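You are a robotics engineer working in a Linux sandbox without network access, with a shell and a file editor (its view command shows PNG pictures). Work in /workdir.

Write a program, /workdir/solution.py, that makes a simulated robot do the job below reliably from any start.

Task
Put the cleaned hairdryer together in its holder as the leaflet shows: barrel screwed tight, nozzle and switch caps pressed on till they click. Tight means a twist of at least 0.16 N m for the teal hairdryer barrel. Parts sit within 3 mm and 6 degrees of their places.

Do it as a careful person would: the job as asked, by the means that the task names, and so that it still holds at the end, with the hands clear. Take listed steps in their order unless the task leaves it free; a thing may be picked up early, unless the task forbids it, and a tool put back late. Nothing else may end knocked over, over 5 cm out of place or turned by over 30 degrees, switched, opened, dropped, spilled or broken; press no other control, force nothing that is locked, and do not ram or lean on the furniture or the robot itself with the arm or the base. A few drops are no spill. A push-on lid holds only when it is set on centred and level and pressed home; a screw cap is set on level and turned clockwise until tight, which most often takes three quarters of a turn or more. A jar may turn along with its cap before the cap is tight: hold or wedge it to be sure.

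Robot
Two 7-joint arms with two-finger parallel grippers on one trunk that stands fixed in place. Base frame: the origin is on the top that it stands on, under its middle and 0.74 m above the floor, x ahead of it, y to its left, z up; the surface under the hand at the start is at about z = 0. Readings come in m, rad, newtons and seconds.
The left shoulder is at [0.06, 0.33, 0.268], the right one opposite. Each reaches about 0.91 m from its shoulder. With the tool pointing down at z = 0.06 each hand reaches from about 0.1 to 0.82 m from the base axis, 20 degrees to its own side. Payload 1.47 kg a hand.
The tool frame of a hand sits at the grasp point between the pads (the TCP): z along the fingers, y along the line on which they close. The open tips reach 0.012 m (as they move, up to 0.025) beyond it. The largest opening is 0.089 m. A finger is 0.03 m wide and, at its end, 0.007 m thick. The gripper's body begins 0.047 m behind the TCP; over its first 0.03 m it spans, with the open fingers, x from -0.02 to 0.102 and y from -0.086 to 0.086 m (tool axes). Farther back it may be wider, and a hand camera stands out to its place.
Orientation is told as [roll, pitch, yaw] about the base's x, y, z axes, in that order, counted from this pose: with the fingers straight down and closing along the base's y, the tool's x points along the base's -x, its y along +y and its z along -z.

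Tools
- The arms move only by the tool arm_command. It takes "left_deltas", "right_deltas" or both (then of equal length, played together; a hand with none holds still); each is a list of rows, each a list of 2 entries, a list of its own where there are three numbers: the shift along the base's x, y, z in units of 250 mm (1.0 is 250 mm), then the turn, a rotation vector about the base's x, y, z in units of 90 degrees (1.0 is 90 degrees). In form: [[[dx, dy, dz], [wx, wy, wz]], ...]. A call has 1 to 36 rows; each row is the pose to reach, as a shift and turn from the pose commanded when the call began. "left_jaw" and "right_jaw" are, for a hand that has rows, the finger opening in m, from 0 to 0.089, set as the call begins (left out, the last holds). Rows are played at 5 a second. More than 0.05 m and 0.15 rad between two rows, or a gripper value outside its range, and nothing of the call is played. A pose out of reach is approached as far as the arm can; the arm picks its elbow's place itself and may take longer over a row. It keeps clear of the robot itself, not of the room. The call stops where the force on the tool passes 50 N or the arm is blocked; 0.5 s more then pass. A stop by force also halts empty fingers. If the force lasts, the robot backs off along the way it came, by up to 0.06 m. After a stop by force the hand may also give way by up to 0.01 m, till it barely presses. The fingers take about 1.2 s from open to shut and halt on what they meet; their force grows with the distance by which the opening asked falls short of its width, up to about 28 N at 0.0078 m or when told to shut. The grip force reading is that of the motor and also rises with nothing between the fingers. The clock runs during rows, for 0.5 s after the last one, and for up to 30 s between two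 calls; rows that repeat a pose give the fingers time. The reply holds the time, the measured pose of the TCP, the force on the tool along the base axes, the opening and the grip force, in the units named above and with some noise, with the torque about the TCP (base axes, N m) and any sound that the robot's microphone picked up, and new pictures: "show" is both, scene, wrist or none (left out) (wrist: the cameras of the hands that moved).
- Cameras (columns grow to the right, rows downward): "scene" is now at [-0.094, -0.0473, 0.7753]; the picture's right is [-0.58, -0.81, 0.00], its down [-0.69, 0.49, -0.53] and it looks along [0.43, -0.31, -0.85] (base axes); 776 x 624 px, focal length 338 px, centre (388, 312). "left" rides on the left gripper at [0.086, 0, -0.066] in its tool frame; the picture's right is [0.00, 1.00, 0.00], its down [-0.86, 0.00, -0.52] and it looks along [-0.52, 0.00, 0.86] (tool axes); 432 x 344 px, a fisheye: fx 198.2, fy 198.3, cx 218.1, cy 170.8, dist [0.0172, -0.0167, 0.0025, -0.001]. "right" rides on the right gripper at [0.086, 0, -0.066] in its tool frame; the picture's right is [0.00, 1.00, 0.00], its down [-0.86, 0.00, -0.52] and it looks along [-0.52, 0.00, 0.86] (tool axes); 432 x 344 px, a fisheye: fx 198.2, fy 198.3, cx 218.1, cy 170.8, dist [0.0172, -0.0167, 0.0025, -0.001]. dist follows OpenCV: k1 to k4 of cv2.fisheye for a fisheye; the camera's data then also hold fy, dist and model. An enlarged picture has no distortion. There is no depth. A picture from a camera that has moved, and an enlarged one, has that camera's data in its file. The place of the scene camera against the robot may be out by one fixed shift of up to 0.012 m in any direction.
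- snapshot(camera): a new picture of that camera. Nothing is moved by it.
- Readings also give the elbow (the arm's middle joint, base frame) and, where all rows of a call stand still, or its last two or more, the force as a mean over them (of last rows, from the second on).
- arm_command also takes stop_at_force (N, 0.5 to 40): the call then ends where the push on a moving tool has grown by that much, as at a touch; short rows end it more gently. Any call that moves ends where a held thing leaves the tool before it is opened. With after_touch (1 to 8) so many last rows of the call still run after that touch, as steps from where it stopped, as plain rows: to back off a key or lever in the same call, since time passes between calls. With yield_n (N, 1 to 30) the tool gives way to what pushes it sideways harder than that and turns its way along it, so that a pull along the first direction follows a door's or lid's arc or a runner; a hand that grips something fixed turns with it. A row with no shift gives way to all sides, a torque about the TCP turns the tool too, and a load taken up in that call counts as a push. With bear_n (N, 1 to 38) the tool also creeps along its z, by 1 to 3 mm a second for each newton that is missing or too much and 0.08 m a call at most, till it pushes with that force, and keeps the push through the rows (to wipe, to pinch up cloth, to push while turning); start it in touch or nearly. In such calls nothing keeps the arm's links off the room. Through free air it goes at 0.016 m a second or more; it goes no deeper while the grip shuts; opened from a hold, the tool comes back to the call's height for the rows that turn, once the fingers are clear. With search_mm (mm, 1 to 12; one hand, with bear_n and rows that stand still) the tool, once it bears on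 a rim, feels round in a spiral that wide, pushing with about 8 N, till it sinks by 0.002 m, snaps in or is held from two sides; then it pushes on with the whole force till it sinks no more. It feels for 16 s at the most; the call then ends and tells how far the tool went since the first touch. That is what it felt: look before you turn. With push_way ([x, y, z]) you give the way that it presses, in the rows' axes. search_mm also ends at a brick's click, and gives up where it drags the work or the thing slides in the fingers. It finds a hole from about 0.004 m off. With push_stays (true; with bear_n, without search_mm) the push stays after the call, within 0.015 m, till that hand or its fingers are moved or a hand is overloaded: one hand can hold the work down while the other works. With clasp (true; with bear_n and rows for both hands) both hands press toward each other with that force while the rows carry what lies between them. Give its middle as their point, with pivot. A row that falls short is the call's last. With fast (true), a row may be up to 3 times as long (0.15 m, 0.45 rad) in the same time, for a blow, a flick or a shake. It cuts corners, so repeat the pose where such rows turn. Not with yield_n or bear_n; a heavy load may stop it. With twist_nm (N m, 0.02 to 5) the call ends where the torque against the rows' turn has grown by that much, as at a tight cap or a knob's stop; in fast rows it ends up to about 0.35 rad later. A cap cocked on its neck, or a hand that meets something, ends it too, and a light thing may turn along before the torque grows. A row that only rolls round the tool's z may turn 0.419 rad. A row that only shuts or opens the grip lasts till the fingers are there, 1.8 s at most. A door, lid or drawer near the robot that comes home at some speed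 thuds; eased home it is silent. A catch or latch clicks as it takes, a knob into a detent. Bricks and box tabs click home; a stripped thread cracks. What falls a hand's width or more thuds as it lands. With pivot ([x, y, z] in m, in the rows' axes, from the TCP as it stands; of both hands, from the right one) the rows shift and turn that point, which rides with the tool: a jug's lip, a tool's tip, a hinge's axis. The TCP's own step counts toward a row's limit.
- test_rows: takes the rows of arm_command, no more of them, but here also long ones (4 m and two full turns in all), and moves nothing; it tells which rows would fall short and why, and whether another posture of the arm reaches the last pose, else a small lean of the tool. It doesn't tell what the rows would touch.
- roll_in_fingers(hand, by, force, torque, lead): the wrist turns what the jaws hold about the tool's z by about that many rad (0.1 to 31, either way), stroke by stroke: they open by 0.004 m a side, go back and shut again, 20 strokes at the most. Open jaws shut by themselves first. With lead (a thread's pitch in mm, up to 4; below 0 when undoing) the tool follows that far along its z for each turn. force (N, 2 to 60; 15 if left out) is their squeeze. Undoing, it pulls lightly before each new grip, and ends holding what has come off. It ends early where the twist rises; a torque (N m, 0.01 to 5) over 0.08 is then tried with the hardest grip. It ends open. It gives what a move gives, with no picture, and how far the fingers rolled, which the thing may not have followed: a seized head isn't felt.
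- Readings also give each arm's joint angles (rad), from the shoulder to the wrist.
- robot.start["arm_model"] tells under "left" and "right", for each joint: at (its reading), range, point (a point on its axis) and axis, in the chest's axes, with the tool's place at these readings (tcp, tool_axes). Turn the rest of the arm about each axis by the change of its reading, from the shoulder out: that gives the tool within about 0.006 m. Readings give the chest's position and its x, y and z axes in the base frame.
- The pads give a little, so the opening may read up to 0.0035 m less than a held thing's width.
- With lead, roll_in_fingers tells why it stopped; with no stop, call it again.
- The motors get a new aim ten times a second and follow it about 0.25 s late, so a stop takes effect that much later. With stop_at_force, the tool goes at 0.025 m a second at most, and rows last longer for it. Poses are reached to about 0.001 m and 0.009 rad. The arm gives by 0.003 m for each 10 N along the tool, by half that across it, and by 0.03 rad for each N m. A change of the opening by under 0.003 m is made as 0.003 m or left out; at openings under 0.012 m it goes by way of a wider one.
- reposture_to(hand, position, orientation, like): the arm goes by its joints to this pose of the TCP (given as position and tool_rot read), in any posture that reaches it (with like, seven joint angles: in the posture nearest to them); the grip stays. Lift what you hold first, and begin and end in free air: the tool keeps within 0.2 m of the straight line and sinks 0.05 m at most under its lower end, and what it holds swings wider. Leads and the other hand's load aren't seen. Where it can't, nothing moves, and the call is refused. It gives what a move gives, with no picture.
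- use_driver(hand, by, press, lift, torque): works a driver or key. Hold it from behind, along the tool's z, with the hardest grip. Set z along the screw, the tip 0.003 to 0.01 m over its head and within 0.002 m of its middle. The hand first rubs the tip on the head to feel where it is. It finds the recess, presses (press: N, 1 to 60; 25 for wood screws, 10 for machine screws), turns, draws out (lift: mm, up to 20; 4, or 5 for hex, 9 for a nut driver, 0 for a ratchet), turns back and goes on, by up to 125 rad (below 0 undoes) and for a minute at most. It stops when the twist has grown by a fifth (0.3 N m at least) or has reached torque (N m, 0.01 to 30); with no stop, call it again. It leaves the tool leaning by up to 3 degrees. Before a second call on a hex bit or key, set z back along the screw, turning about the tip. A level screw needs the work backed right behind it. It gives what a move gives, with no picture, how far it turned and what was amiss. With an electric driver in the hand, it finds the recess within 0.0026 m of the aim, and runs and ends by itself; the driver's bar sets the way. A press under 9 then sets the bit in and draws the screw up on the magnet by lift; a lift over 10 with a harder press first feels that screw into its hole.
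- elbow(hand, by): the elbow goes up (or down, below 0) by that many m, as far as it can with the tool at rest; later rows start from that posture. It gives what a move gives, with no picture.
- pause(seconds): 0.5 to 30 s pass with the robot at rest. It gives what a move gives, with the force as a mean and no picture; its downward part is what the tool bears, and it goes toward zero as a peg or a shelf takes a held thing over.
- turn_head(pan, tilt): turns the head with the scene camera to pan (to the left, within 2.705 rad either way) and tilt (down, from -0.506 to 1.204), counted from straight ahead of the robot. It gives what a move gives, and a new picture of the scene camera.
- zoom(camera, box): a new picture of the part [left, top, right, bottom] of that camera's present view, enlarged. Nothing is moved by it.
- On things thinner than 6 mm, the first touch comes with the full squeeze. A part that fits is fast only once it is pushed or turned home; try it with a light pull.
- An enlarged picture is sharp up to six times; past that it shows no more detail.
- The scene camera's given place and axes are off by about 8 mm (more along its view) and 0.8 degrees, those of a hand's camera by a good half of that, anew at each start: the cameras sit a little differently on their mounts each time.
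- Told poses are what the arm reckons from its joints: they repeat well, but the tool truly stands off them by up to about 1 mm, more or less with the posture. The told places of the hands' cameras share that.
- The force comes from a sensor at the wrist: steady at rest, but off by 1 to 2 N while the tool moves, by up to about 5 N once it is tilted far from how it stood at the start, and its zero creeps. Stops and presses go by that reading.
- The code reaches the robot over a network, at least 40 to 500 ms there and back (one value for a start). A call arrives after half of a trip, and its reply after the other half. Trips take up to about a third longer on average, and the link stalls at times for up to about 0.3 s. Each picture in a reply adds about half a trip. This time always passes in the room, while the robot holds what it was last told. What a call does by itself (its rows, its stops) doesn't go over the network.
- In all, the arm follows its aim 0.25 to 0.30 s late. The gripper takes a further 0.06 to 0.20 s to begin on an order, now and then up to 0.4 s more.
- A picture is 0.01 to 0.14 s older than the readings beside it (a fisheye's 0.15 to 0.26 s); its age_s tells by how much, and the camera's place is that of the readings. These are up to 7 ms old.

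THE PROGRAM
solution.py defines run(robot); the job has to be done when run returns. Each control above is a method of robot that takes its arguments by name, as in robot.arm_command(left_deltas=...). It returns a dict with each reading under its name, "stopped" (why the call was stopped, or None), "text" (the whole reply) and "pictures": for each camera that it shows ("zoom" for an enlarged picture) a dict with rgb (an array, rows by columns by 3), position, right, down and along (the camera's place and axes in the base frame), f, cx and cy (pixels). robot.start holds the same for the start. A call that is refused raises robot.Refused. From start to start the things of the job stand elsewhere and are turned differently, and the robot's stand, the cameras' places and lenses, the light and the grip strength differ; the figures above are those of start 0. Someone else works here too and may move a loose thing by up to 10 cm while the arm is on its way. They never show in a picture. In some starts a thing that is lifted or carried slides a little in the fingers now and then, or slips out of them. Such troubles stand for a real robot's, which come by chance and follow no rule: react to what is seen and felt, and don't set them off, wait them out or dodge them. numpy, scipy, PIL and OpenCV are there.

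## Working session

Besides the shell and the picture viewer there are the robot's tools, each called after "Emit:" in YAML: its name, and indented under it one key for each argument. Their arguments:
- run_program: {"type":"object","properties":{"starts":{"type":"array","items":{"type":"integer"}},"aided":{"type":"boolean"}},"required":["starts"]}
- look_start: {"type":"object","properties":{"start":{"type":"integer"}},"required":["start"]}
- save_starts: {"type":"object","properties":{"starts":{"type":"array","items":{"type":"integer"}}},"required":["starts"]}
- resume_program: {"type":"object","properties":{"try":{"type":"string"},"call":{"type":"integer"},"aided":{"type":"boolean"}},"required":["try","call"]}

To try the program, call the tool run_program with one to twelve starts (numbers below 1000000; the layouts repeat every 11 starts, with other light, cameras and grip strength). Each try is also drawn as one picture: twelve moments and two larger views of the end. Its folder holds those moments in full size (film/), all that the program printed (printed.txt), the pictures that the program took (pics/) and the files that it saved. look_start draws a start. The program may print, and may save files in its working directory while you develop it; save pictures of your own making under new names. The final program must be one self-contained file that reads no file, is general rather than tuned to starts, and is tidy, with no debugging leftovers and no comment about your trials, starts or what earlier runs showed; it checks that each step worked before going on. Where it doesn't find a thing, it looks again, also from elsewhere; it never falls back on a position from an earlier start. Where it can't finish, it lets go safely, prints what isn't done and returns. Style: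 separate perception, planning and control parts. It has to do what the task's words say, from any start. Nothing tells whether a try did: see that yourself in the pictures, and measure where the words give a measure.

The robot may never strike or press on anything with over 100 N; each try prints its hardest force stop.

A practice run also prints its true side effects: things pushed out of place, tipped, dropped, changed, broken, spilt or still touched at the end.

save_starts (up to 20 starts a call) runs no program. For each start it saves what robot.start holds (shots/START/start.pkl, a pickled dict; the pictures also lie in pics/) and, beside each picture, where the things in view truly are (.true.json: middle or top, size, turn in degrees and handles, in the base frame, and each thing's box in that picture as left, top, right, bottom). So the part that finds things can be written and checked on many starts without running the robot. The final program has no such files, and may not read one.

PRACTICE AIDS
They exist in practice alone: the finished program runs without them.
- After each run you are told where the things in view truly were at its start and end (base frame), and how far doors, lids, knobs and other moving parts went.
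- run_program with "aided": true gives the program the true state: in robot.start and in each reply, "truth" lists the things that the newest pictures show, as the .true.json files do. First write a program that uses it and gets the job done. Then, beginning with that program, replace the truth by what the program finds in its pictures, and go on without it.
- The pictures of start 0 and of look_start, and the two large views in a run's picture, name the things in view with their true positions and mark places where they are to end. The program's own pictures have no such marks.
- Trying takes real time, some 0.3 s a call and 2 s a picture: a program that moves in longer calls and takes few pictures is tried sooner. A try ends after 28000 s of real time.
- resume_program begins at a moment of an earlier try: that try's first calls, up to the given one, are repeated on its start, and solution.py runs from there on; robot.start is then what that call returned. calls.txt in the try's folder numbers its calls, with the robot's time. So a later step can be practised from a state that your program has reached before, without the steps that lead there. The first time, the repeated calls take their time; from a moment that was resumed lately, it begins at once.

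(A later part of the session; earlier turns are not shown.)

```bash
cd /workdir; cat src/e_plan.py
```

```text
# ======================================================================================================================
# Planning
# ======================================================================================================================

BASE = BASES["right"]
TRAVEL_Z = 270.0  # at this height the empty hand passes over the whole hairdryer
CLEARANCE = 22.0  # by which a part is carried over the things on its way
AZIMUTHS = (-100 * DEG, 68 * DEG)  # between these the right arm swings clear of the robot's mast
WRIST = 247.0  # from the tool's origin back to the wrist
FREE_RADIUS = 450.0  # farther from the arm's base furniture may overhang, except straight above the parts
MOST_TWIST = 2.55  # of the wrist, from where the camera faces away from the arm's base
MOST_LEAN = 62 * DEG
LEANS = np.array([0, 15, 25, 35, 45, 55, -15, -25, -35, -45, -55]) * DEG
HEADINGS = np.arange(24) * 15 * DEG


@dataclass(frozen=True)
class Grip:
    """A way to hold a part: `point`, in its frame, lies between the pads, `depth` behind the fingertips."""
    point: tuple
    width: float
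    opening: float
    depth: float = 0.0
    sides: int = 24  # from how many sides, counted from the part's x, the camera may face it
    fan: int = 0  # and by how many steps of 15 degrees it may be off these
    tumbled: bool = False  # it is for a part that does not stand upright


GRIPS = {
    HOUSING: [Grip((55, 0, 6), 32, 48, sides=2), Grip((0, 0, 27), 66, 82)],
    FILTER: [Grip((0, 0, 10.5), 13, 19), Grip((0, 0, 2.2), 51, 66, depth=7, tumbled=True)],
    MOTOR: [Grip((0, 0, 49), 27.4, 38), Grip((0, 0, 50), 27.4, 44, depth=7, tumbled=True)],
    COIL: [Grip((0, 0, 36), 36, 50, sides=6), Grip((0, 0, 36), 36, 50), Grip((0, 0, 42), 36, 54, depth=9, tumbled=True)],
    SLEEVE: [Grip((0, 0, 56.5), 42, 56), Grip((0, 0, 55), 42, 60, depth=11, tumbled=True)],
    BARREL: [Grip((0, 0, 62.5), 51.5, 66), Grip((0, 0, 65), 52.5, 72, depth=16, tumbled=True)],
    GRILLE: [Grip((0, 0, 7.6), 43.5, 56), Grip((0, 0, 9), 43.5, 60, depth=5, tumbled=True)],
    NOZZLE: [Grip((0, 0, 8.5), 52, 66, sides=2, fan=3), Grip((0, 0, 16), 52, 72, depth=7, tumbled=True)],
    **{cap: [Grip((0, 0, 6), 16, 27), Grip((0, 0, 7), 16, 30, depth=4.5, tumbled=True)] for cap in CAPS.values()}}

# The tilts in degrees, the best first, at which a part may be let go on the table. From a small one it drops upright.
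RELEASES = {
    HOUSING: (0,), FILTER: (0, 25, 50, 140.5), MOTOR: (0, 20, 108.3), COIL: (0, 90), SLEEVE: (0, 90), BARREL: (0, 95.6),
    GRILLE: (0, 25, 50, 70, 90, 180), NOZZLE: (0, 12, 25, 118.2), **{cap: (0, 15, 30, 90, 115, 180) for cap in CAPS.values()}}


@dataclass(frozen=True)
class Step:
    """A step of the leaflet. Heights are those of the part's foot over the table."""
    part: Shape
    onto: Shape  # what it is centred on
    seat: float
    entry: float  # the top of what it has to pass on its way down
    touch: float = 0.0  # how far over its seat it stops when it is only set on
    fastening: str = ""
    leans: tuple = (0, 15, 25, -15, -25)  # in degrees, at which the tool may put it in
    along: float = 0.0  # from the cup along the handle


STEPS = [
    Step(HOUSING, HOLDER, seat=12, entry=36),
    Step(FILTER, HOUSING, seat=15.5, entry=66),
    Step(MOTOR, HOUSING, seat=20.5, entry=66),
    Step(COIL, MOTOR, seat=72, entry=86),
    Step(SLEEVE, COIL, seat=49.5, entry=140),
    Step(BARREL, HOUSING, seat=56, entry=141, touch=7, fastening="screw", leans=(0,)),
    Step(GRILLE, BARREL, seat=154.5, entry=161),
    Step(NOZZLE, BARREL, seat=145.7, entry=170, touch=10, fastening="snap", leans=(0,)),
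    *(Step(CAPS[colour], HOUSING, seat=43, entry=51, touch=1.5, fastening="snap", leans=(25, 35), along=x)
      for colour, x in STEM_X.items())]


def seat_of(step, scene):
    """The pose in which the leaflet shows the part, as the things under it truly stand."""
    frame = scene.fixed[HOLDER if step.part is HOUSING else HOUSING].pose
    x, y, _ = apply(scene.fixed[step.onto].pose, (step.along, 0, 0))
    return shift(x, y, step.seat) @ turn(0, 0, bearing(frame[:3, 0]))


def axis_of(step, scene):
    """Where the part is to be centred in the end: what goes into the cup has play there, and follows the holder."""
    return place_of(seat_of(step if step.onto is BARREL or step.along else replace(step, onto=HOLDER), scene))


def is_seated(step, body, scene):
    """Whether a body is within the task's bounds of its place. A click or a thread has told that better than a view."""
    off, period = body.place - axis_of(step, scene), step.part.period
    twist = bearing(body.pose[:3, 0]) - bearing(seat_of(step, scene)[:3, 0])
    twist = abs((twist + period / 2) % period - period / 2) if period > 3 else 0
    errors = np.hypot(*off[:2]) / 3, abs(off[2]) / 3.5, max(tilt_of(body.pose), twist) / (6 * DEG)
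    return max(errors) < (1.5 if step.fastening else 1)


def station(azimuth, twist=0.0, radius=300.0, height=TRAVEL_Z, lean=0.0, base=BASE):
    """A pose on the ring round an arm's base along which its tool travels."""
    return tool_pose(base + toward(azimuth) * radius + UP * height, azimuth + twist, lean)


def ring_place(tool, base=BASE):
    """The azimuth, twist and radius of the station from which a pose is reached."""
    wrist = apply(tool, (0, 0, -WRIST))
    azimuth = np.clip(bearing(wrist - base), *AZIMUTHS)
    return np.array([azimuth, wrapped(heading_of(tool) - azimuth), np.clip(apart(place_of(tool), base), 260, 330)])


def in_bounds(tool):
    """Whether the wrist is neither wound up too far nor leaning out to where there may be furniture."""
    room = max(FREE_RADIUS, apart(place_of(tool), BASE) + 15)
    return abs(ring_place(tool)[1]) < MOST_TWIST and apart(apply(tool, (0, 0, -WRIST)), BASE) < room


def swing(first, last, **where):
    """The stations from one place on the ring to another."""
    count = int(max(abs(last[0] - first[0]) / 0.35, abs(last[1] - first[1]))) + 2
    return [station(*place, **where) for place in np.linspace(first, last, count)]


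def way_down(tool, near):
    """The corners of the way from the ring by `near` to `tool`. Far out it stays low, under furniture's edges."""
    outward = toward(bearing(place_of(near) - BASE))
    radius = apart(place_of(near), BASE)
    height = max(TRAVEL_Z - max(radius - 420, 0), near[2, 3])
    above = moved(at_height(near, height), outward * max(240 - radius, 0))
    return [station(*ring_place(above)), above, near, tool]


def backed(tool, by=70.0):
    return tool @ shift(0, 0, -by)


def natural_joints(azimuth, twist):
    """About the joint angles of the arm at a station, with its elbow straight up."""
    return np.array([azimuth, -0.5, 0, 2.3, 0, 1.3, -twist])


class Kinematics:
    """The right arm in its natural posture, with the elbow straight over the line from shoulder to wrist."""

    def __init__(self, start):
        model, chest = start["arm_model"]["right"], np.array(start["chest position"])
        self.at = np.array(model["at"])
        self.points, self.axes = (model["point"] + chest) * 1000, unit(np.array(model["axis"]))
        self.tool = shift(*(model["tcp"] + chest) * 1000)
        self.tool[:3, :3] = Rotation.from_matrix(np.transpose(model["tool_axes"])).as_matrix()

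    def forward(self, joints):
        """For rows of joint angles, the tool's poses, and how each joint shifts and turns the tool."""
        poses, points, axes = np.tile(np.eye(4), (len(joints), 1, 1)), [], []
        for point, axis, angles in zip(self.points, self.axes, (joints - self.at).T):
            points.append(poses[:, :3] @ np.append(point, 1))
            axes.append(poses[:, :3, :3] @ axis)
            turns = np.tile(np.eye(4), (len(joints), 1, 1))
            turns[:, :3, :3] = Rotation.from_rotvec(np.outer(angles, axis)).as_matrix()
            poses = poses @ shift(*point) @ turns @ shift(*-point)
        tools = poses @ self.tool
        return tools, np.moveaxis(np.dstack([np.cross(axes, tools[:, :3, 3] - points) / WRIST, axes]), 0, 2)

    def joints(self, tools):
        """The joint angles for each of the tool's poses; nan for one that is out of reach."""
        tools, joints = np.array(tools), np.array([natural_joints(*ring_place(tool)[:2]) for tool in tools])
        for _ in range(25):
            reached, effects = self.forward(joints)
            effects[:, :, 2] = 0
            turns = Rotation.from_matrix(tools[:, :3, :3] @ reached[:, :3, :3].swapaxes(1, 2)).as_rotvec()
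            miss = np.c_[(tools - reached)[:, :3, 3] / WRIST, turns]
            damped = effects @ effects.swapaxes(1, 2) + 1e-3 * np.eye(6)
            step = (effects.swapaxes(1, 2) @ np.linalg.solve(damped, miss[..., None]))[..., 0]
            joints += step / np.maximum(np.abs(step).max(1, keepdims=True) / 0.3, 1)
        return np.where(np.abs(miss).max(1, keepdims=True) < 0.005, joints, np.nan)

    def strains(self, tools):
        """How awkward each pose is; infinite where a joint is at its end or the wrist so straight that it may flip."""
        _, shoulder, _, elbow, roll, wrist, twist = self.joints(tools).T
        possible = np.all([np.abs(shoulder) < 1.7, elbow > 0.4, elbow < 3.1, np.abs(roll) < 1.6, wrist > 0.3,
                           np.abs(twist) < 2.92, [in_bounds(tool) for tool in tools]], axis=0)
        tight = np.maximum([elbow - 2.9, 0.5 - wrist, (1.6 - elbow) / 5, (np.abs(twist) - 2.6) / 2], 0) / 0.1
        return np.where(possible, (tight ** 2).sum(0) + (twist / 2.2) ** 2 + (roll / 1.5) ** 2, np.inf)

    def follows(self, corners):
        """Whether the arm can go through the corners without leaving its posture."""
        poses = through(corners)
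        return np.isfinite(self.strains(poses)).all() and np.abs(np.diff(self.joints(poses), axis=0)).max() < 1


class Obstacles:
    """The points that the gripper and its load keep clear of, each group with its margin."""

    def __init__(self, scene, but):
        fixed = [body.points for body in scene.fixed.values()]
        loose = [body.points for body in scene.loose.values() if body.shape is not but]
        groups = (fixed, 1), (loose, 3), ([scene.boards, thinned(STAND.points, 10)], 6)
        self.groups = [(thinned(np.vstack(points)), margin) for points, margin in groups if points]
        self.relief = Relief(scene.bodies(but), margin=15)

    def miss(self, body, spare=0.0):
        return not any(body.contains(points, margin + spare).any() for points, margin in self.groups)

    def crowding(self, body):
        """0 for a body that has room to spare, rising to 3 for one that has none; infinite where it hits a thing."""
        return next((cost for spare, cost in ((24, 0), (12, 0.7), (5, 1.5), (0, 3)) if self.miss(body, spare)), np.inf)

    def allow(self, corners, load):
        """Whether a body that is given in the tool's frame can go along the corners."""
        return all(self.miss(Body(load.shape, tool @ load.pose)) for tool in through(corners[::-1], step=12))


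@dataclass
class Move:
    """How a part is fetched, how it then sits in the tool's frame, and how it is carried to its goal."""
    grip: Grip
    fetch: list
    load: Body
    carry: list = None  # it ends a little over the goal
    goal: np.ndarray = None  # the part's pose
    seats: bool = False  # the goal is its seat, not a place on the table from which it can be taken better

    @property
    def tool(self):
        return self.goal @ inverse(self.load.pose)


def lowest_tip(tool, grip):
    return apply(tool, [(x, y * (grip.opening / 2 + 7), fingertips(grip.width)) for x in (-15, 15) for y in (-1, 1)])[:, 2].min()


def grasps(body):
    """The grips that suit a body as it rests, each with a pose of the tool. The pads stay off what it rests on.

    Round a lying part the tool may also be rolled a little, away from something that stands beside it.
    """
    tumbled, lying, floor = tilt_of(body.pose) > 0.3, is_lying(body), body.points[:, 2].min() + 2.2
    for grip in GRIPS[body.shape]:
        sides = HEADINGS[::12 if lying else 24 // grip.sides, None] + HEADINGS[1] * np.arange(-grip.fan, grip.fan + 1)
        headings = bearing(body.pose[:3, 2 if lying else 0]) + sides.ravel()
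        stances = [(lean, 0) for lean in LEANS] + [(0, -0.25), (0, 0.25)] * (lying and not body.shape.period)
        for heading, (lean, roll) in product(headings, stances * (grip.tumbled == tumbled)):
            for aside in (0, -10, 10) if tumbled else [np.clip(14 * np.sin(lean), -6, 6)]:
                tool = tool_pose(apply(body.pose, grip.point), heading, lean)
                tool = body.pose @ turn(0, 0, roll) @ inverse(body.pose) @ tool
                tool = tool @ shift(-aside, 0, grip.depth - fingertips(grip.width))
                lift = max(floor - lowest_tip(tool, grip), 0)
                if not tumbled or lift <= grip.depth:
                    yield grip, moved(tool, UP * lift)


class Planner:
    """Finds the next move of a step. `reaches` tells whether the arm stays clear of the robot on a way down."""

    def __init__(self, scene, step, kinematics, reaches):
        self.scene, self.step, self.kinematics, self.reaches = scene, step, kinematics, reaches
        self.obstacles = Obstacles(scene, but=step.part)

    def next_move(self, failed):
        """Puts the part in if it can be; else stands it up, or at least moves it, where there is more room."""
        body = self.scene.loose[self.step.part]
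        options, moves = list(grasps(body)), []
        for (grip, tool), cost in zip(options, self.costs(options)):
            cost += 6 * abs(lean_of(tool) - self.step.leans[0] * DEG) + 2 * GRIPS[body.shape].index(grip) + 20 * abs(tool[2, 1])
            cost += 3 * sum(np.allclose(tool[:3, :3], other[:3, :3], atol=0.3) for other in failed)
            load = Body(body.shape, inverse(tool) @ body.pose)
            cost += grip.tumbled * abs(apply(load.pose, grip.point)[0]) / 3
            if np.isfinite(cost) and not gripper(round(grip.width + 2)).contains(load.points).any():
                moves.append((cost, Move(grip, way_down(tool, backed(tool)), load)))
        moves = [move for _, move in sorted(moves, key=lambda pair: pair[0])]
        for goals in (self.seats, *(partial(self.rests, tilt=tilt) for tilt in RELEASES[body.shape])):
            for move in moves:
                if self.completes(move, move.fetch[-1], goals(move)) and self.fetches(move):
                    return move
        return None

    def way_out(self, move, tool):
        """Gives a move whose part is in the hand a goal on the table; tells whether there is one."""
        return any(self.completes(move, tool, self.rests(move, tilt)) for tilt in RELEASES[self.step.part])

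    def allows(self, move):
        """Whether the hand still has room at the move's goal, as the part now sits in it."""
        hand = Body(gripper(move.grip.opening), move.tool)
        return self.obstacles.miss(hand, -1.5) and hand.points[:, 2].min() > -2

    def costs(self, options):
        """How awkward and how crowded each pair of grip and tool pose is; infinite for one that can't be taken."""
        costs = self.kinematics.strains([tool for _, tool in options]) if options else []
        for index in np.flatnonzero(np.isfinite(costs)):
            grip, tool = options[index]
            hand = Body(gripper(grip.opening), tool)
            over_table = hand.points[hand.shape.points[:, 2] < -20, 2].min()
            fits = over_table > 8 and lowest_tip(tool, grip) > 0.5
            costs[index] += self.obstacles.crowding(hand) + max(25 - over_table, 0) / 5 if fits else np.inf
        return costs

    def fetches(self, move):
        hand = Body(gripper(move.grip.opening), np.eye(4))
        return self.kinematics.follows(move.fetch) and self.obstacles.allow(move.fetch, hand) and self.reaches(move.fetch)

    def completes(self, move, start, goals):
        """Gives the move the best of the goals that its part can be carried to from `start`; tells if there is one."""
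        hand = Body(gripper(move.grip.opening), np.eye(4))
        tools = [goal @ inverse(move.load.pose) for goal, _ in goals]
        costs = np.add(self.costs([(move.grip, tool) for tool in tools]), [cost for _, cost in goals])
        for index in np.argsort(costs)[:min(np.isfinite(costs).sum(), 8)]:
            goal, tool = goals[index][0], tools[index]
            near = moved(tool, UP * (self.step.entry - self.step.seat + 15 if move.seats else 25))
            for least in (0, 150):
                carry = self.carry(start, near, least, np.vstack([hand.points, move.load.points]))
                if (self.kinematics.follows([start, *carry, tool]) and self.obstacles.allow([start, *carry, tool], hand)
                        and self.obstacles.allow(carry, move.load) and self.reaches(way_down(tool, near))):
                    move.carry, move.goal = carry, goal
                    return True
        return False

    def carry(self, start, end, least, points):
        """The way along the ring, as low as the things on the table let these points of the tool's frame go."""
        stations = swing(ring_place(start), ring_place(end))
        corners = [at_height(start, TRAVEL_Z), *stations, at_height(end, TRAVEL_Z)]
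        poses, relief = corners[:1] + through(corners, step=25), self.obstacles.relief
        heights = TRAVEL_Z + CLEARANCE - np.array([relief.gaps(apply(pose, points)).min() for pose in poses])
        heights[[0, -1]] = np.maximum(heights[[0, -1]], (start[2, 3], end[2, 3]))
        gone = np.cumsum([apart(place_of(a), place_of(b)) for a, b in zip(poses[:1] + poses, poses)])
        heights = np.max(heights - 1.5 * np.maximum(np.abs(gone - gone[:, None]) - 15, 0), axis=1)
        return [at_height(pose, max(height, least)) for pose, height in zip(poses, heights)] + [end]

    def seats(self, move):
        """The poses in which the part may be put in, each with a cost. A screw wants the wrist wound back."""
        step, move.seats = self.step, True
        if move.grip.tumbled or round(lean_of(move.fetch[-1]) / DEG) not in step.leans:
            return []
        turns = np.arange(0, 2 * np.pi - 0.01, step.part.period) if step.part.period else HEADINGS
        goals = [seat_of(step, self.scene) @ turn(0, 0, angle) for angle in turns]
        twists = [ring_place(goal @ inverse(move.load.pose))[1] for goal in goals]
        return [(goal, 4 * (MOST_TWIST - twist) * (step.fastening == "screw")) for goal, twist in zip(goals, twists)]

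    def rests(self, move, tilt):
        """The poses at this tilt in which the part may be set on the table, each with a cost."""
        shape, goals, move.seats = self.step.part, [], False
        leans = {wrapped(lean_of(inverse(move.load.pose)) + side * tilt * DEG) for side in (1, -1)}
        for spot, heading, lean in product(self.free_spots, HEADINGS[::2], leans):
            if abs(lean) <= MOST_LEAN:
                body = Body(shape, tool_pose(spot, heading, lean) @ move.load.pose)
                body.pose = moved(body.pose, spot - (*body.middle[:2], body.points[:, 2].min()))
                radial = abs(body.pose[:3, 2] @ toward(bearing(spot - BASE)))
                goals.append((body.pose, 5 * radial + 2 * self.obstacles.crowding(body)))
        return goals

    @cached_property
    def free_spots(self):
        """The bare places within easy reach that have the most room around them."""
        spots = [BASE + toward(azimuth * DEG) * radius for azimuth in range(-75, 56, 8) for radius in (260, 295, 330, 370)]
        points = np.vstack([points for points, _ in self.obstacles.groups])
        holder = self.scene.fixed[HOLDER].middle
        here = self.scene.loose[self.step.part].middle if self.step.part in self.scene.loose else holder
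        room = [min(np.hypot(*(points - spot)[:, :2].T).min(), 110) - (apart(spot, here) + apart(spot, holder)) / 15
                for spot in spots]
        return [spots[i] for i in np.argsort(room)[::-1] if self.scene.bare(spots[i], 70)][:4]
```

```bash
cd /workdir; cat src/f_arm.py src/g_scout.py
```

```text
# ======================================================================================================================
# Control
# ======================================================================================================================

MOST_ROWS = 36
TIGHT = 0.27  # N m: safely over the 0.16 that the task asks for
DOWN = [0, 0, -1]
ALL_ROUND = np.array([-2.4, -0.8, 0.8, 2.4])  # angles of the wrist for views from all sides


class Setback(Exception):
    """Something did not go as planned; the step can be tried again."""


class Failure(Exception):
    """The job can't go on."""


class Arm:
    """An arm with its gripper and camera."""

    def __init__(self, robot, side):
        self.robot, self.side, self.base, self.reply = robot, side, BASES[side], robot.start
        self.mount, self.tested, self.heard, self.holds = Mount(), {}, "", False
        self.lens = View(robot.start["pictures"][side], self.mount, None)
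        self.camera = inverse(self.tool) @ self.lens.told

    def reading(self, name):
        return np.array(self.reply[f"{self.side}_{name}"])

    @property
    def tool(self):
        pose = shift(*self.reading("position") * 1000)
        pose[:3, :3] = Rotation.from_euler("xyz", self.reading("tool_rot")).as_matrix()
        return pose @ turn(0, np.pi, 0)

    @property
    def opening(self):
        return float(self.reading("grip_width")) * 1000

    @property
    def wrist_turn(self):
        """The last joint's angle: it grows as the tool turns clockwise, seen from above."""
        return float(self.reading("joint angles")[6])

    def off(self, pose):
        """How far the tool is from a pose, with turns counted at the length of a finger."""
        tool = self.tool
        return max(np.linalg.norm(place_of(pose) - place_of(tool)), 60 * np.linalg.norm(turn_between(tool, pose)))

    def rows(self, start, poses):
        """The robot's rows for the poses. A turn that grows beyond a half goes on growing, and does not flip over."""
        rows, last = [], np.zeros(3)
        for pose in poses:
            rotation = turn_between(start, pose)
            last = min(rotation, rotation - 2 * np.pi * unit(rotation), key=lambda way: np.linalg.norm(way - last))
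            rows.append([list((place_of(pose) - place_of(start)) / 250), list(last / (np.pi / 2))])
        return {f"{self.side}_deltas": rows}

    def follow(self, poses, **options):
        """Plays the poses; tells why the robot stopped on the way, if it did."""
        start = self.tool
        for first in range(0, len(poses), MOST_ROWS):
            part = poses[first:first + MOST_ROWS]
            self.reply, start = self.robot.arm_command(**self.rows(start, part), **options), part[-1]
            self.heard += "".join(line for line in self.reply["text"].splitlines() if "heard" in line)
            if self.holds and ("left the tool" in self.reply["text"] or self.opening < 4):
                raise Setback("the part has slipped out of the fingers")
            if self.reply["stopped"]:
                return self.reply["stopped"]
        return None

    def sweep(self, corners, step):
        """Goes through the corners in free air; tells whether it got to the last one."""
        poses = through([self.tool, *corners], step)
        stopped = self.follow(poses + poses[-1:] * 2)
        if stopped:
            raise Setback(f"the arm was {stopped}")
        return self.off(corners[-1]) < 4

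    def go(self, corners, step=40.0):
        if not (self.sweep(corners, step) or self.sweep(corners[-1:], step)):
            raise Setback("the arm did not get where it was sent")

    def settle(self, pose):
        """Comes down on a pose nearby in short steps, each of which takes out what the last one missed by."""
        for height in (8, 4, 0):
            self.go([moved(pose, UP * height)], 15)
        if self.off(pose) > 0.6:
            self.go([pose])

    def feel(self, pose, force, step):
        """Goes slowly to a pose; tells whether the tool met something on the way."""
        poses = straight(self.tool, pose, step)
        return self.follow(poses + poses[-1:], stop_at_force=force) is not None

    def ease(self):
        """Draws back till the tool no longer presses down."""
        for _ in range(3):
            push = self.reading("contact_force")[2]
            if push > 4:
                self.follow([moved(self.tool, UP * 0.25 * push)] * 2)

    def jaws(self, opening):
        self.holds = False
        self.follow([self.tool], **{f"{self.side}_jaw": opening / 1000})
        self.holds = opening == 0 and self.opening > 4

    def turn_wrist(self, angle):
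        """Turns the tool about its own axis till the last joint stands at this angle."""
        self.go([self.tool @ turn(0, 0, by) for by in np.linspace(0, angle - self.wrist_turn, 4)[1:]])

    def ascend(self):
        """Goes straight up to the ring, and there takes up the natural posture again if it has left it."""
        top, above = way_down(self.tool, self.tool)[:2]
        arrived = self.off(top) < 4 or self.sweep([above, top], 35)
        _, _, swivel, _, roll, wrist, twist = self.reading("joint angles")
        if not arrived or abs(swivel) > 2 or abs(roll) > 1.5 or wrist < 0 or abs(twist) > 2.9:
            azimuth, _, radius = ring_place(top)
            top = station(azimuth, 0, radius) @ turn(0, np.pi, 0)
            self.robot.reposture_to(hand=self.side, position=list(place_of(top) / 1000),
                                    orientation=list(Rotation.from_matrix(top[:3, :3]).as_euler("xyz")),
                                    like=list(natural_joints(azimuth, 0)))
            self.reply = self.robot.pause(seconds=0.5)

    def route(self, goal):
        """The stations from here along the ring to the one from which `goal` is reached."""
        here = ring_place(self.tool, self.base)
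        here[1] = wrapped(here[1] + self.wrist_turn) - self.wrist_turn
        return swing(here, ring_place(goal))

    def travel(self, goal):
        """Goes by way of the ring to a pose at about its height."""
        self.ascend()
        self.go(self.route(goal)[1:] + [goal])

    def reaches(self, way):
        """Whether the arm could travel to a way down from the ring and follow it."""
        key = np.round(np.r_[self.tool.ravel(), way[-1].ravel()], 1).tobytes()
        if key not in self.tested:
            answer = self.robot.test_rows(**self.rows(self.tool, self.route(way[1]) + way[1:]))
            self.tested[key] = "every row is in reach" in answer["text"]
        return self.tested[key]

    def view(self, picture):
        return View(picture, self.mount, Body(gripper(round(self.opening)), self.tool))

    def wide_view(self):
        return self.view(self.robot.snapshot(camera=self.side)["pictures"][self.side])

    def view_of(self, place, radius):
        """An enlarged view of what lies within `radius` of a place."""
        seen = apply(inverse(self.tool @ self.camera @ self.mount.error), place)
        size = np.array(self.lens.rgb.shape[1::-1])
        half = np.clip(self.lens.focus[0] * np.arctan2(radius, np.linalg.norm(seen)), 36, 135)
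        middle = np.clip(self.lens.pixels(seen), half, size - half)
        box = [float(edge) for edge in (*(middle - half), *(middle + half))]
        return self.view(self.robot.zoom(camera=self.side, box=box)["pictures"]["zoom"])

    def close_view(self, body):
        return self.view_of(body.middle, body.shape.radius + 15)


class Scout:
    """Takes the arm's camera where it is needed, and keeps the scene up to date."""

    def __init__(self, arm, scene):
        self.arm, self.scene = arm, scene
        self.last_seen = {}  # the places of parts that have gone missing

    def scan(self, azimuths, far):
        """Goes round the ring, and at each azimuth yields a view of the table: near the arm's base, or far from it."""
        self.arm.ascend()
        for azimuth in np.clip(azimuths, *AZIMUTHS):
            pose = station(azimuth, radius=330, lean=-22 * DEG) if far else station(azimuth)
            self.arm.go(self.arm.route(pose)[1:-1] + [pose])
            yield self.arm.view_of(BASE + toward(azimuth) * (450 if far else 255), 190)

    def look_around(self, body, height, angles):
        """Views of a body from straight above its foot, with the wrist at each of the angles."""
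        arm, views = self.arm, []
        arm.go([at_height(arm.tool, height), tool_pose((*body.place[:2], height), heading_of(arm.tool))], 20)
        for angle in sorted(angles, reverse=bool(arm.wrist_turn > np.mean(angles))):
            arm.turn_wrist(angle)
            views.append(arm.close_view(body))
        return views

    def hover(self, place):
        self.arm.travel(tool_pose((*place[:2], TRAVEL_Z), bearing(place - BASE)))

    def survey(self, offset):
        """Looks over the whole table for all that isn't found yet. The holder serves to measure the camera's mount."""
        scene, wide = self.scene, []
        scene.overview = list(self.scan(np.linspace(*AZIMUTHS, 7) + offset, far=False))
        for view in self.scan(np.linspace(*AZIMUTHS[::-1], 8) + offset, far=True):
            scene.overview.append(view)
            wide.append(self.arm.wide_view())
        if HOLDER in scene.fixed:
            scene.find_parts()
        elif scene.find_holder():
            self.hover(scene.fixed[HOLDER].place)
            close = self.look_around(scene.fixed[HOLDER], 140, ALL_ROUND)
            scene.calibrate([], scene.overview + close, reach=8)
            scene.find_parts()
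            scene.calibrate(scene.loose.values(), scene.overview + close, reach=3)
            scene.find_boards(wide)

    def find_all(self):
        """Surveys the table, from other places if need be, till the holder and all the parts are found."""
        for offset in (0, 10 * DEG, -7 * DEG):
            if len(self.scene.loose) < len(PARTS):
                self.survey(offset)
        if HOLDER not in self.scene.fixed:
            raise Failure("the holder is nowhere to be seen")

    def search_near(self, part, place):
        """Looks for a part around a place, from three sides."""
        azimuths, radius = bearing(place - BASE) + np.array([-20, 0, 20]) * DEG, apart(place, BASE)
        views = list(self.scan(azimuths, far=False)) if radius < 450 else []
        views += self.scan(azimuths[::-1], far=True) if radius > 270 else []
        return self.scene.find(part, views, place, 180, least=0.88)

    def search_seat(self, step):
        """Looks whether a part has fallen onto its seat."""
        body = Body(step.part, moved(seat_of(step, self.scene), UP * step.touch))
        self.hover(body.place)
        if self.scene.shows_afloat(body, self.look_around(body, self.scene.top(body) + 40, ALL_ROUND)):
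            self.scene.loose[step.part] = body

    def locate(self, step):
        """Makes sure that the place of the step's part is known."""
        part, loose = step.part, self.scene.loose
        if part not in loose and part in self.last_seen:
            place = self.last_seen[part]
            if not self.search_near(part, place) and apart(place, place_of(seat_of(step, self.scene))) < 100:
                self.search_seat(step)
        for offset in (10 * DEG, -7 * DEG):
            if part not in loose:
                self.survey(offset)
        if part not in loose:
            raise Failure(f"the {part.name} is nowhere to be seen")

    def lose(self, part, place):
        self.scene.loose.pop(part, None)
        self.last_seen[part] = place * (1, 1, 0)

    def check_surroundings(self, body):
        """From above a part, checks that it and its neighbours are still where they were."""
        above, changed = self.arm.tool, []
        for old in self.scene.gone(self.arm.view_of(body.middle, 200)):
            self.lose(old.shape, old.middle)
            if self.search_near(old.shape, old.middle) and apart(self.scene.loose[old.shape].middle, old.middle) < 5:
                self.scene.loose[old.shape] = old
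            else:
                changed.append(old.shape.name)
        if changed:
            raise Setback(f"moved from its place: {', '.join(changed)}")
        if self.arm.off(above) > 4:
            self.arm.travel(above)

    def check_place(self, body):
        """Measures a loose part again from where the hand is, near or around it; gives the view of it."""
        view, expected = self.arm.close_view(body), body.middle
        if not self.scene.still_shows(body, view):
            self.lose(body.shape, expected)
            raise Setback(f"the {body.shape.name} is not where it was")
        if apart(body.middle, expected) > 5:
            raise Setback(f"the {body.shape.name} has shifted")
        return view

    def inspect(self, step, body):
        """Measures a part that was put in from several sides, and checks that it sits in its place."""
        scene, part, left_at = self.scene, step.part, body.pose
        two_sides = np.clip(self.arm.wrist_turn, -1.6, 1.6) + np.array([-0.8, 0.8])
        for angles in (ALL_ROUND if part is HOUSING else two_sides, ALL_ROUND * 0.9):
            body.pose = shift(*place_of(left_at)[:2], step.seat) @ turn(0, 0, bearing(left_at[:3, 0]))
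            views = self.look_around(body, scene.top(body) + 40, angles)
            if part is HOUSING:
                scene.calibrate([body], views, reach=3, freedom=0.15)
            seen = Body(part, body.pose)
            shown = scene.shows_afloat(seen, views)
            if shown and is_seated(step, seen, scene):
                align([on_table(body, 2)], views, scene.bodies())
                scene.fixed[part] = body
                return
        if step.fastening:
            raise Failure(f"the {part.name} is fastened, but is not seen in its place")
        self.lose(part, body.place)
        if shown:
            scene.loose[part] = seen
        raise Setback(f"the {part.name} does not sit in its place")
```

```bash
cd /workdir; cat src/h_hand.py src/i_job.py; cat dev/rec.py dev/inject.py
```

```text
class Hand:
    """Picks parts up and puts them down or in, and checks by sight and feel that this worked."""

    def __init__(self, arm, scout):
        self.arm, self.scout, self.scene = arm, scout, scout.scene
        self.move = None  # the move whose part is in the hand
        self.sight = None  # where the last picture showed that part in the tool's frame

    @property
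    def load(self):
        return Body(self.move.load.shape, self.arm.tool @ self.move.load.pose)

    def pick(self, move):
        arm, scout, body = self.arm, self.scout, self.scene.loose[move.load.shape]
        arm.jaws(move.grip.opening)
        arm.travel(move.fetch[1])
        scout.check_surroundings(body)
        arm.go([move.fetch[2]], 25)
        views = [scout.check_place(body)]
        tool = body.pose @ inverse(move.load.pose)
        arm.go([backed(tool)])
        try:
            views += self.grasp(body, move.grip, tool)
        except Setback:
            arm.jaws(move.grip.opening)
            arm.go([backed(tool)], 12)
            raise
        self.move = move
        del self.scene.loose[body.shape]
        align([on_table(body, 2)], views, self.scene.bodies(), reach=2)
        held = inverse(arm.tool) @ body.pose
        move.load.pose = moved(held, (0, -apply(held, move.grip.point)[1], 0))
        self.sight = inverse(arm.tool) @ fit_in_hand(self.load, views[-1], self.scene.bodies())[1]

    def grasp(self, body, grip, tool):
        """Puts the fingers round a part and shuts them; gives views of it from before and after they shut."""
        arm, name = self.arm, body.shape.name
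        if arm.feel(backed(tool, 5), force=5, step=5) or arm.feel(tool, force=5, step=2.5):
            raise Setback(f"the fingers met something on their way to the {name}")
        before = self.scout.check_place(body)
        arm.jaws(0)
        if not -4 < arm.opening - grip.width < 2:
            self.scout.lose(body.shape, body.middle)
            raise Setback(f"the fingers closed to {arm.opening:.0f} mm, not on the {name}")
        return [before, arm.close_view(body)]

    def check_load(self):
        """Looks whether the part has slid in the fingers, and takes that into account; tells whether it is seen."""
        arm, load = self.arm, self.move.load
        expected = Body(load.shape, arm.tool @ self.sight)
        share, pose = find_in_hand(expected, arm.close_view(expected), self.scene.bodies())
        shifted = np.linalg.norm(apply(pose, load.shape.middle) - expected.middle)
        tipped = np.linalg.norm(turn_between(expected.pose, pose)) / DEG
        if share > 0.35 and (shifted > 1.5 or tipped > 2.5):
            print(f"The {load.shape.name} has slid by {shifted:.1f} mm and {tipped:.0f} degrees in the fingers.")
            sight = inverse(arm.tool) @ pose
            load.pose, self.sight = sight @ inverse(self.sight) @ load.pose, sight
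        return share > 0.35

    def keeps_hold(self):
        """Whether the part is still between the fingers; if not, notes where it was lost."""
        self.arm.jaws(0)
        if not self.arm.holds:
            self.scout.lose(self.load.shape, self.load.middle)
            self.move = None
        return self.arm.holds

    def carry(self):
        """Lifts the part and carries it to a little over its goal."""
        tool, way = self.arm.tool, self.move.carry
        self.arm.go(straight(tool, at_height(tool, way[0][2, 3]), 12) + way[1:], 25)

    def release(self):
        """Lets go of the part and draws back; gives the part as it was left."""
        body = self.load
        self.arm.jaws(self.move.grip.opening)
        self.move = None
        self.arm.go([moved(self.arm.tool, UP * 25)], 6)
        return body

    def set_down(self):
        goal, tool = self.move.goal, self.move.tool
        if not self.arm.feel(moved(tool, UP * 10), force=4, step=5):
            self.arm.feel(moved(tool, UP * -15), force=4, step=2)
        body = self.release()
        if abs(body.place[2] - goal[2, 3]) < 6 and any(abs(tilt_of(goal) / DEG - tilt) < 3 for tilt, _ in body.shape.rests):
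            self.scene.loose[body.shape] = Body(body.shape, moved(goal, (body.place - place_of(goal)) * (1, 1, 0)))
        else:
            self.scout.lose(body.shape, body.middle)

    def put_in(self, step):
        """Lowers the part till it rests on what is under it, or else lifts it again; tells whether it went in."""
        arm, near, tool = self.arm, self.arm.tool, self.move.tool
        arm.settle(moved(tool, UP * (step.entry - step.seat + 4)))
        arm.feel(moved(tool, UP * -4), force=6, step=2.5)
        gap, last_gap = self.load.place[2] - step.seat - step.touch, np.inf
        while 2.5 < gap < last_gap - 1.5:
            print(f"The {step.part.name} has caught {gap:.1f} mm too high.")
            arm.follow([arm.tool] * 5, bear_n=8, search_mm=3, push_way=DOWN)
            arm.ease()
            gap, last_gap = self.load.place[2] - step.seat - step.touch, gap
        if gap > 2.5:
            arm.go([at_height(arm.tool, near[2, 3])], 8)
        return gap <= 2.5

    def centre(self, axis):
        """Shifts the part within its play toward an upright axis."""
        height = self.load.place[2] + 0.5
        for _ in range(3):
            way = np.append(axis[:2], height) - self.load.place
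            if np.hypot(*way[:2]) < 0.7 or self.arm.feel(moved(self.arm.tool, way), force=3, step=0.6):
                break

    def press_home(self, step):
        """Presses harder and harder till the part clicks."""
        arm = self.arm
        for force in (10, 16, 22, 28, 33, 38):
            if "snap" not in arm.heard:
                arm.follow([arm.tool] * 6, bear_n=force, push_way=DOWN)
        if "snap" not in arm.heard:
            arm.feel(moved(arm.tool, UP * -30), force=40, step=1.0)
        arm.ease()
        if "snap" not in arm.heard:
            raise Setback(f"the {step.part.name} did not click")
        print(f"The {step.part.name} has clicked home.")

    def screw_tight(self, step):
        """Turns the barrel clockwise, stroke by stroke, and then little by little till it is tight."""
        arm, axis = self.arm, shift(*place_of(self.move.goal))

        def turned(angles):
            return [axis @ turn(0, 0, -angle) @ inverse(axis) @ arm.tool for angle in angles] or [arm.tool]

        for _ in range(8):
            stroke = np.arange(0.145, min(MOST_TWIST - arm.wrist_turn, 5.3), 0.145)
            snug = arm.follow(turned(stroke), bear_n=4, twist_nm=0.1)
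            barrel = at_height(axis, self.load.place[2])
            arm.jaws(self.move.grip.opening)
            arm.follow(turned(-np.arange(0.13, arm.wrist_turn + MOST_TWIST, 0.13)))
            arm.go([tool_pose((*axis[:2, 3], arm.tool[2, 3]), heading_of(arm.tool))])
            zero = arm.reading("ft_torque")[2]
            arm.jaws(0)
            self.move.load.pose = inverse(arm.tool) @ barrel
            for _ in range(25 if snug else 0):
                arm.follow(turned([0.04, 0.04]))
                twist = arm.reading("ft_torque")[2] - zero
                if twist >= TIGHT:
                    print(f"The barrel is tight at {twist:.2f} N m.")
                    return
        if self.load.place[2] < step.seat + step.touch - 2:
            self.release()
            raise Failure("the barrel does not get tight")
        raise Setback("the barrel's thread does not take")


# ======================================================================================================================
# The job
# ======================================================================================================================

TRIES = 12  # moves of one part, those that only bring it within better reach included


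class Job:
    """Goes through the leaflet's steps, each till its part is seen to be in place."""

    def __init__(self, robot):
        self.arm, self.idle_arm, self.scene = Arm(robot, "right"), Arm(robot, "left"), Scene()
        self.scout = Scout(self.arm, self.scene)
        self.hand, self.kinematics = Hand(self.arm, self.scout), Kinematics(robot.start)

    @property
    def steps_left(self):
        return [step for step in STEPS if step.part not in self.scene.fixed]

    def planner(self, step):
        return Planner(self.scene, step, self.kinematics, self.arm.reaches)

    def run(self):
        self.clear_idle_arm()
        self.scout.find_all()
        for step in STEPS:
            self.do(step)

    def clear_idle_arm(self):
        arm = self.idle_arm
        azimuth, twist, _ = ring_place(arm.tool, arm.base)
        arm.go(swing((azimuth, twist, 280), (70 * DEG, twist, 280), height=max(320, arm.tool[2, 3]), base=arm.base))

    def do(self, step):
        failed = []
        for _ in range(TRIES):
            move = None
            try:
                self.free_hand(step)
                self.scout.locate(step)
                self.arm.ascend()
                planner = self.planner(step)
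                move = planner.next_move(failed)
                if move is None:
                    self.scout.lose(step.part, self.scene.loose[step.part].middle)
                    raise Setback(f"the {step.part.name} can't be taken hold of where it is")
                self.hand.pick(move)
                self.hand.carry()
                if move.seats:
                    self.fit(step, planner)
                    return
                self.check_load(planner)
                self.hand.set_down()
            except Setback as setback:
                print(f"Setback: {setback}.")
                failed += move.fetch[-1:] if move else []
        raise Failure(f"the {step.part.name} did not get into its place in {TRIES} moves")

    def check_load(self, planner):
        if not (self.hand.check_load() and planner.allows(self.hand.move)):
            raise Setback(f"the {planner.step.part.name} no longer sits well in the fingers")

    def fit(self, step, planner):
        """Puts in the part that the hand holds over its seat, fastens it, and looks at it."""
        hand, self.arm.heard = self.hand, ""
        for _ in range(3):
            self.check_load(planner)
            if hand.put_in(step):
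                break
        else:
            raise Setback(f"the {step.part.name} does not go in")
        if step.fastening == "snap":
            hand.press_home(step)
        elif step.fastening == "screw":
            hand.screw_tight(step)
        else:
            hand.centre(axis_of(step, self.scene))
        self.scout.inspect(step, hand.release())
        print(f"The {step.part.name} is in its place.")

    def free_hand(self, step):
        """Sets down what a setback has left in the hand."""
        hand = self.hand
        if hand.move and hand.keeps_hold():
            hand.check_load()
            if not self.planner(step).way_out(hand.move, self.arm.tool):
                raise Failure(f"there is no room to set the {step.part.name} down")
            hand.carry()
            hand.set_down()

    def withdraw(self):
        """Leaves the hand empty and clear of the work."""
        try:
            for step in self.steps_left[:1]:
                self.free_hand(step)
        except (Failure, Setback):
            if self.hand.move and self.hand.keeps_hold():
                self.arm.feel(at_height(self.arm.tool, 20), force=4, step=5)
                self.hand.release()
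        self.arm.travel(station(-90 * DEG))


def run(robot):
    job = Job(robot)
    for stage in (job.run, job.withdraw):
        try:
            stage()
        except (Failure, Setback, robot.Refused) as trouble:
            print(f"Stopped: {trouble}.")
    missing = ", ".join(step.part.name for step in job.steps_left)
    print(f"Not done: {missing}." if missing else "The hairdryer is put together.")


# ---- dev recorder
import pickle as _pickle, time as _time, traceback as _tb
np.set_printoptions(precision=2,suppress=True,linewidth=200)
_Q=[0]; _LOG=[]; _N=[0]; _print=print
def _note(*a): _LOG.append('%d '%_N[0]+' '.join(str(x) for x in a))
def print(*a):
    _note('##',*a)
    if not str(a[0]).startswith('The') or 'slid' in a[0] or 'caught' in a[0] or 'together' in a[0]: _print(*a)
class _Rec:
    def __init__(s,robot): s._r=robot; s.start=robot.start; s.Refused=robot.Refused; s.log=[('start',{},robot.start)]
    def __getattr__(s,n):
        f=getattr(s._r,n)
        def call(**k):
            try: r=f(**k)
            except s.Refused as e:
                s.log.append((n,k,str(e))); _N[0]+=1; _note('REFUSED',e); raise
            s.log.append((n,k,r)); _N[0]+=1
            if 'right_joint angles' in r: _Q[0]=r['right_joint angles']
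            if n=='test_rows' and 'every row' not in r['text']: _note('test:',r['text'][:300].replace('\n',' | '))
            if n=='reposture_to': _note('REPOSTURE',k,r['right_joint angles'],r['stopped'])
            if n=='arm_command':
                x=[l for l in r['text'].split('\n') if not l.startswith(('left','right','chest','head ','time'))]
                o={a:b for a,b in k.items() if 'deltas' not in a}
                if x or o: _note('  cmd',o,np.array(r['right_position'])*1000,'F',r['right_contact_force'],'T',r['right_ft_torque'],'w',r['right_grip_width'],'q7',r['right_joint angles'][6],x)
            return r
        return call
def _wrap(owner,name,say):
    f=owner[name] if isinstance(owner,dict) else getattr(owner,name)
    def g(*a,**k):
        r=f(*a,**k); say(r,*a,**k); return r
    if isinstance(owner,dict): owner[name]=g
    else: setattr(owner,name,g)
def _p(T): return '%s h%.0f l%.0f tw%.0f'%(place_of(T).round(),heading_of(T)/DEG,lean_of(T)/DEG,ring_place(T)[1]/DEG)
_wrap(Scene,'lay_over',lambda r,s,f,v: (len(v)<5 or r[0]>0.55) and _note('laid',f.body.shape.name,len(v),f.body.middle,'tilt %.0f'%(tilt_of(f.body.pose)/DEG),'share %.2f c %.2f'%r))
_wrap(Scene,'find',lambda r,s,p,*a,**k: r or _note('NOT FOUND',p.name))
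_wrap(Scene,'gone',lambda r,s,v,*a: _note('overview',[(b.shape.name,round(certainty(b,[v],s.bodies(but=b.shape)),2)) for b in s.loose.values() if v.frames(v.project(b.middle),20)]))
_wrap(Scene,'calibrate',lambda r,s,b,v,**k: _note('mount',place_of(v[0].mount.error),turn_between(np.eye(4),v[0].mount.error)*1000))
_wrap(globals(),'is_seated',lambda r,st,b,sc: _note('seated',st.part.name,r,b.place-axis_of(st,sc),'tilt %.1f'%(tilt_of(b.pose)/DEG)))
_wrap(Planner,'next_move',lambda m,s,*a: _note('PLAN',s.step.part.name,m and (_p(m.fetch[-1]),'->',_p(m.tool),m.seats),np.array(_Q[0])))
_wrap(globals(),'find_in_hand',lambda r,b,v,*a,**k: _note('in hand',b.shape.name,'share %.2f'%r[0],'change',(apply(r[1],b.shape.middle)-b.middle)@v.hand.pose[:3,:3],turn_between(b.pose,r[1])@v.hand.pose[:3,:3]/DEG))
_run=run
def run(robot):
    R=_Rec(robot); t=_time.process_time()
    try: _run(R)
    except Exception:
        _note(_tb.format_exc()); _print(_tb.format_exc()[-600:])
    finally:
        if type(robot).__name__!='Replay': _pickle.dump([(n,a,{**r,'pictures':{k:{**p,'rgb':None} for k,p in (r.get('pictures') or {}).items()}} if isinstance(r,dict) else r) for n,a,r in R.log],open('rec.pkl','wb'))
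        open('dev.txt','w').write('\n'.join(_LOG)+'\n'); _print('cpu %.0f s, calls %d'%(_time.process_time()-t,len(R.log)-1))

# ---- dev: drops injected into carries
_RATE=0.6; _DROPS={}; _carry=Hand.carry; _RNG=[None]
def _drop_carry(s):
    arm=s.arm; part=s.move.load.shape
    if _RNG[0] is None: _RNG[0]=np.random.default_rng(int(arm.robot.start['pictures']['right']['rgb'].sum())+_SALT)
    if _DROPS.get(part,0)>=1 or _RNG[0].random()>_RATE: return _carry(s)
    _DROPS[part]=_DROPS.get(part,0)+1
    tool,way=arm.tool,s.move.carry
    poses=through([tool]+straight(tool,at_height(tool,way[0][2,3]),12)+way[1:],25)
    k=int(_RNG[0].integers(min(4,len(poses)-3),max(len(poses)-2,5)))
    arm.follow(poses[:k]); arm.holds=False
    arm.follow(through([arm.tool]+poses[k:k+4],25),right_jaw=min(s.move.grip.width+10,89)/1000)
    _print('INJECT',part.name,k,len(poses),s.load.middle.round()); _note('INJECT',part.name,k,len(poses),s.load.middle.round())
    s.scout.lose(part,s.load.middle); s.move=None; arm.jaws(0)
    raise Setback('dropped')
Hand.carry=_drop_carry
_locate=Scout.locate
def _seen(s,part):
    key=part.name.replace(' cap',' switch cap')
    for n,a,r in s.arm.robot.log[::-1]:
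        for t in (r.get('truth') or []) if isinstance(r,dict) else []:
            if key in t['name']: return (np.array(t['centre'])*1000).round(),t['tilt'],t['yaw']
def _locate2(s,step):
    lost=step.part not in s.scene.loose
    try: _locate(s,step)
    finally:
        b=s.scene.loose.get(step.part)
        if lost:
            m=('LOCATED',step.part.name,b and (b.middle.round(),round(tilt_of(b.pose)/DEG),round(bearing(b.pose[:3,2])/DEG)),'TRUTH',_seen(s,step.part)); _note(*m); _print(*[str(x).replace('array','') for x in m])
Scout.locate=_locate2
_SALT=0
```

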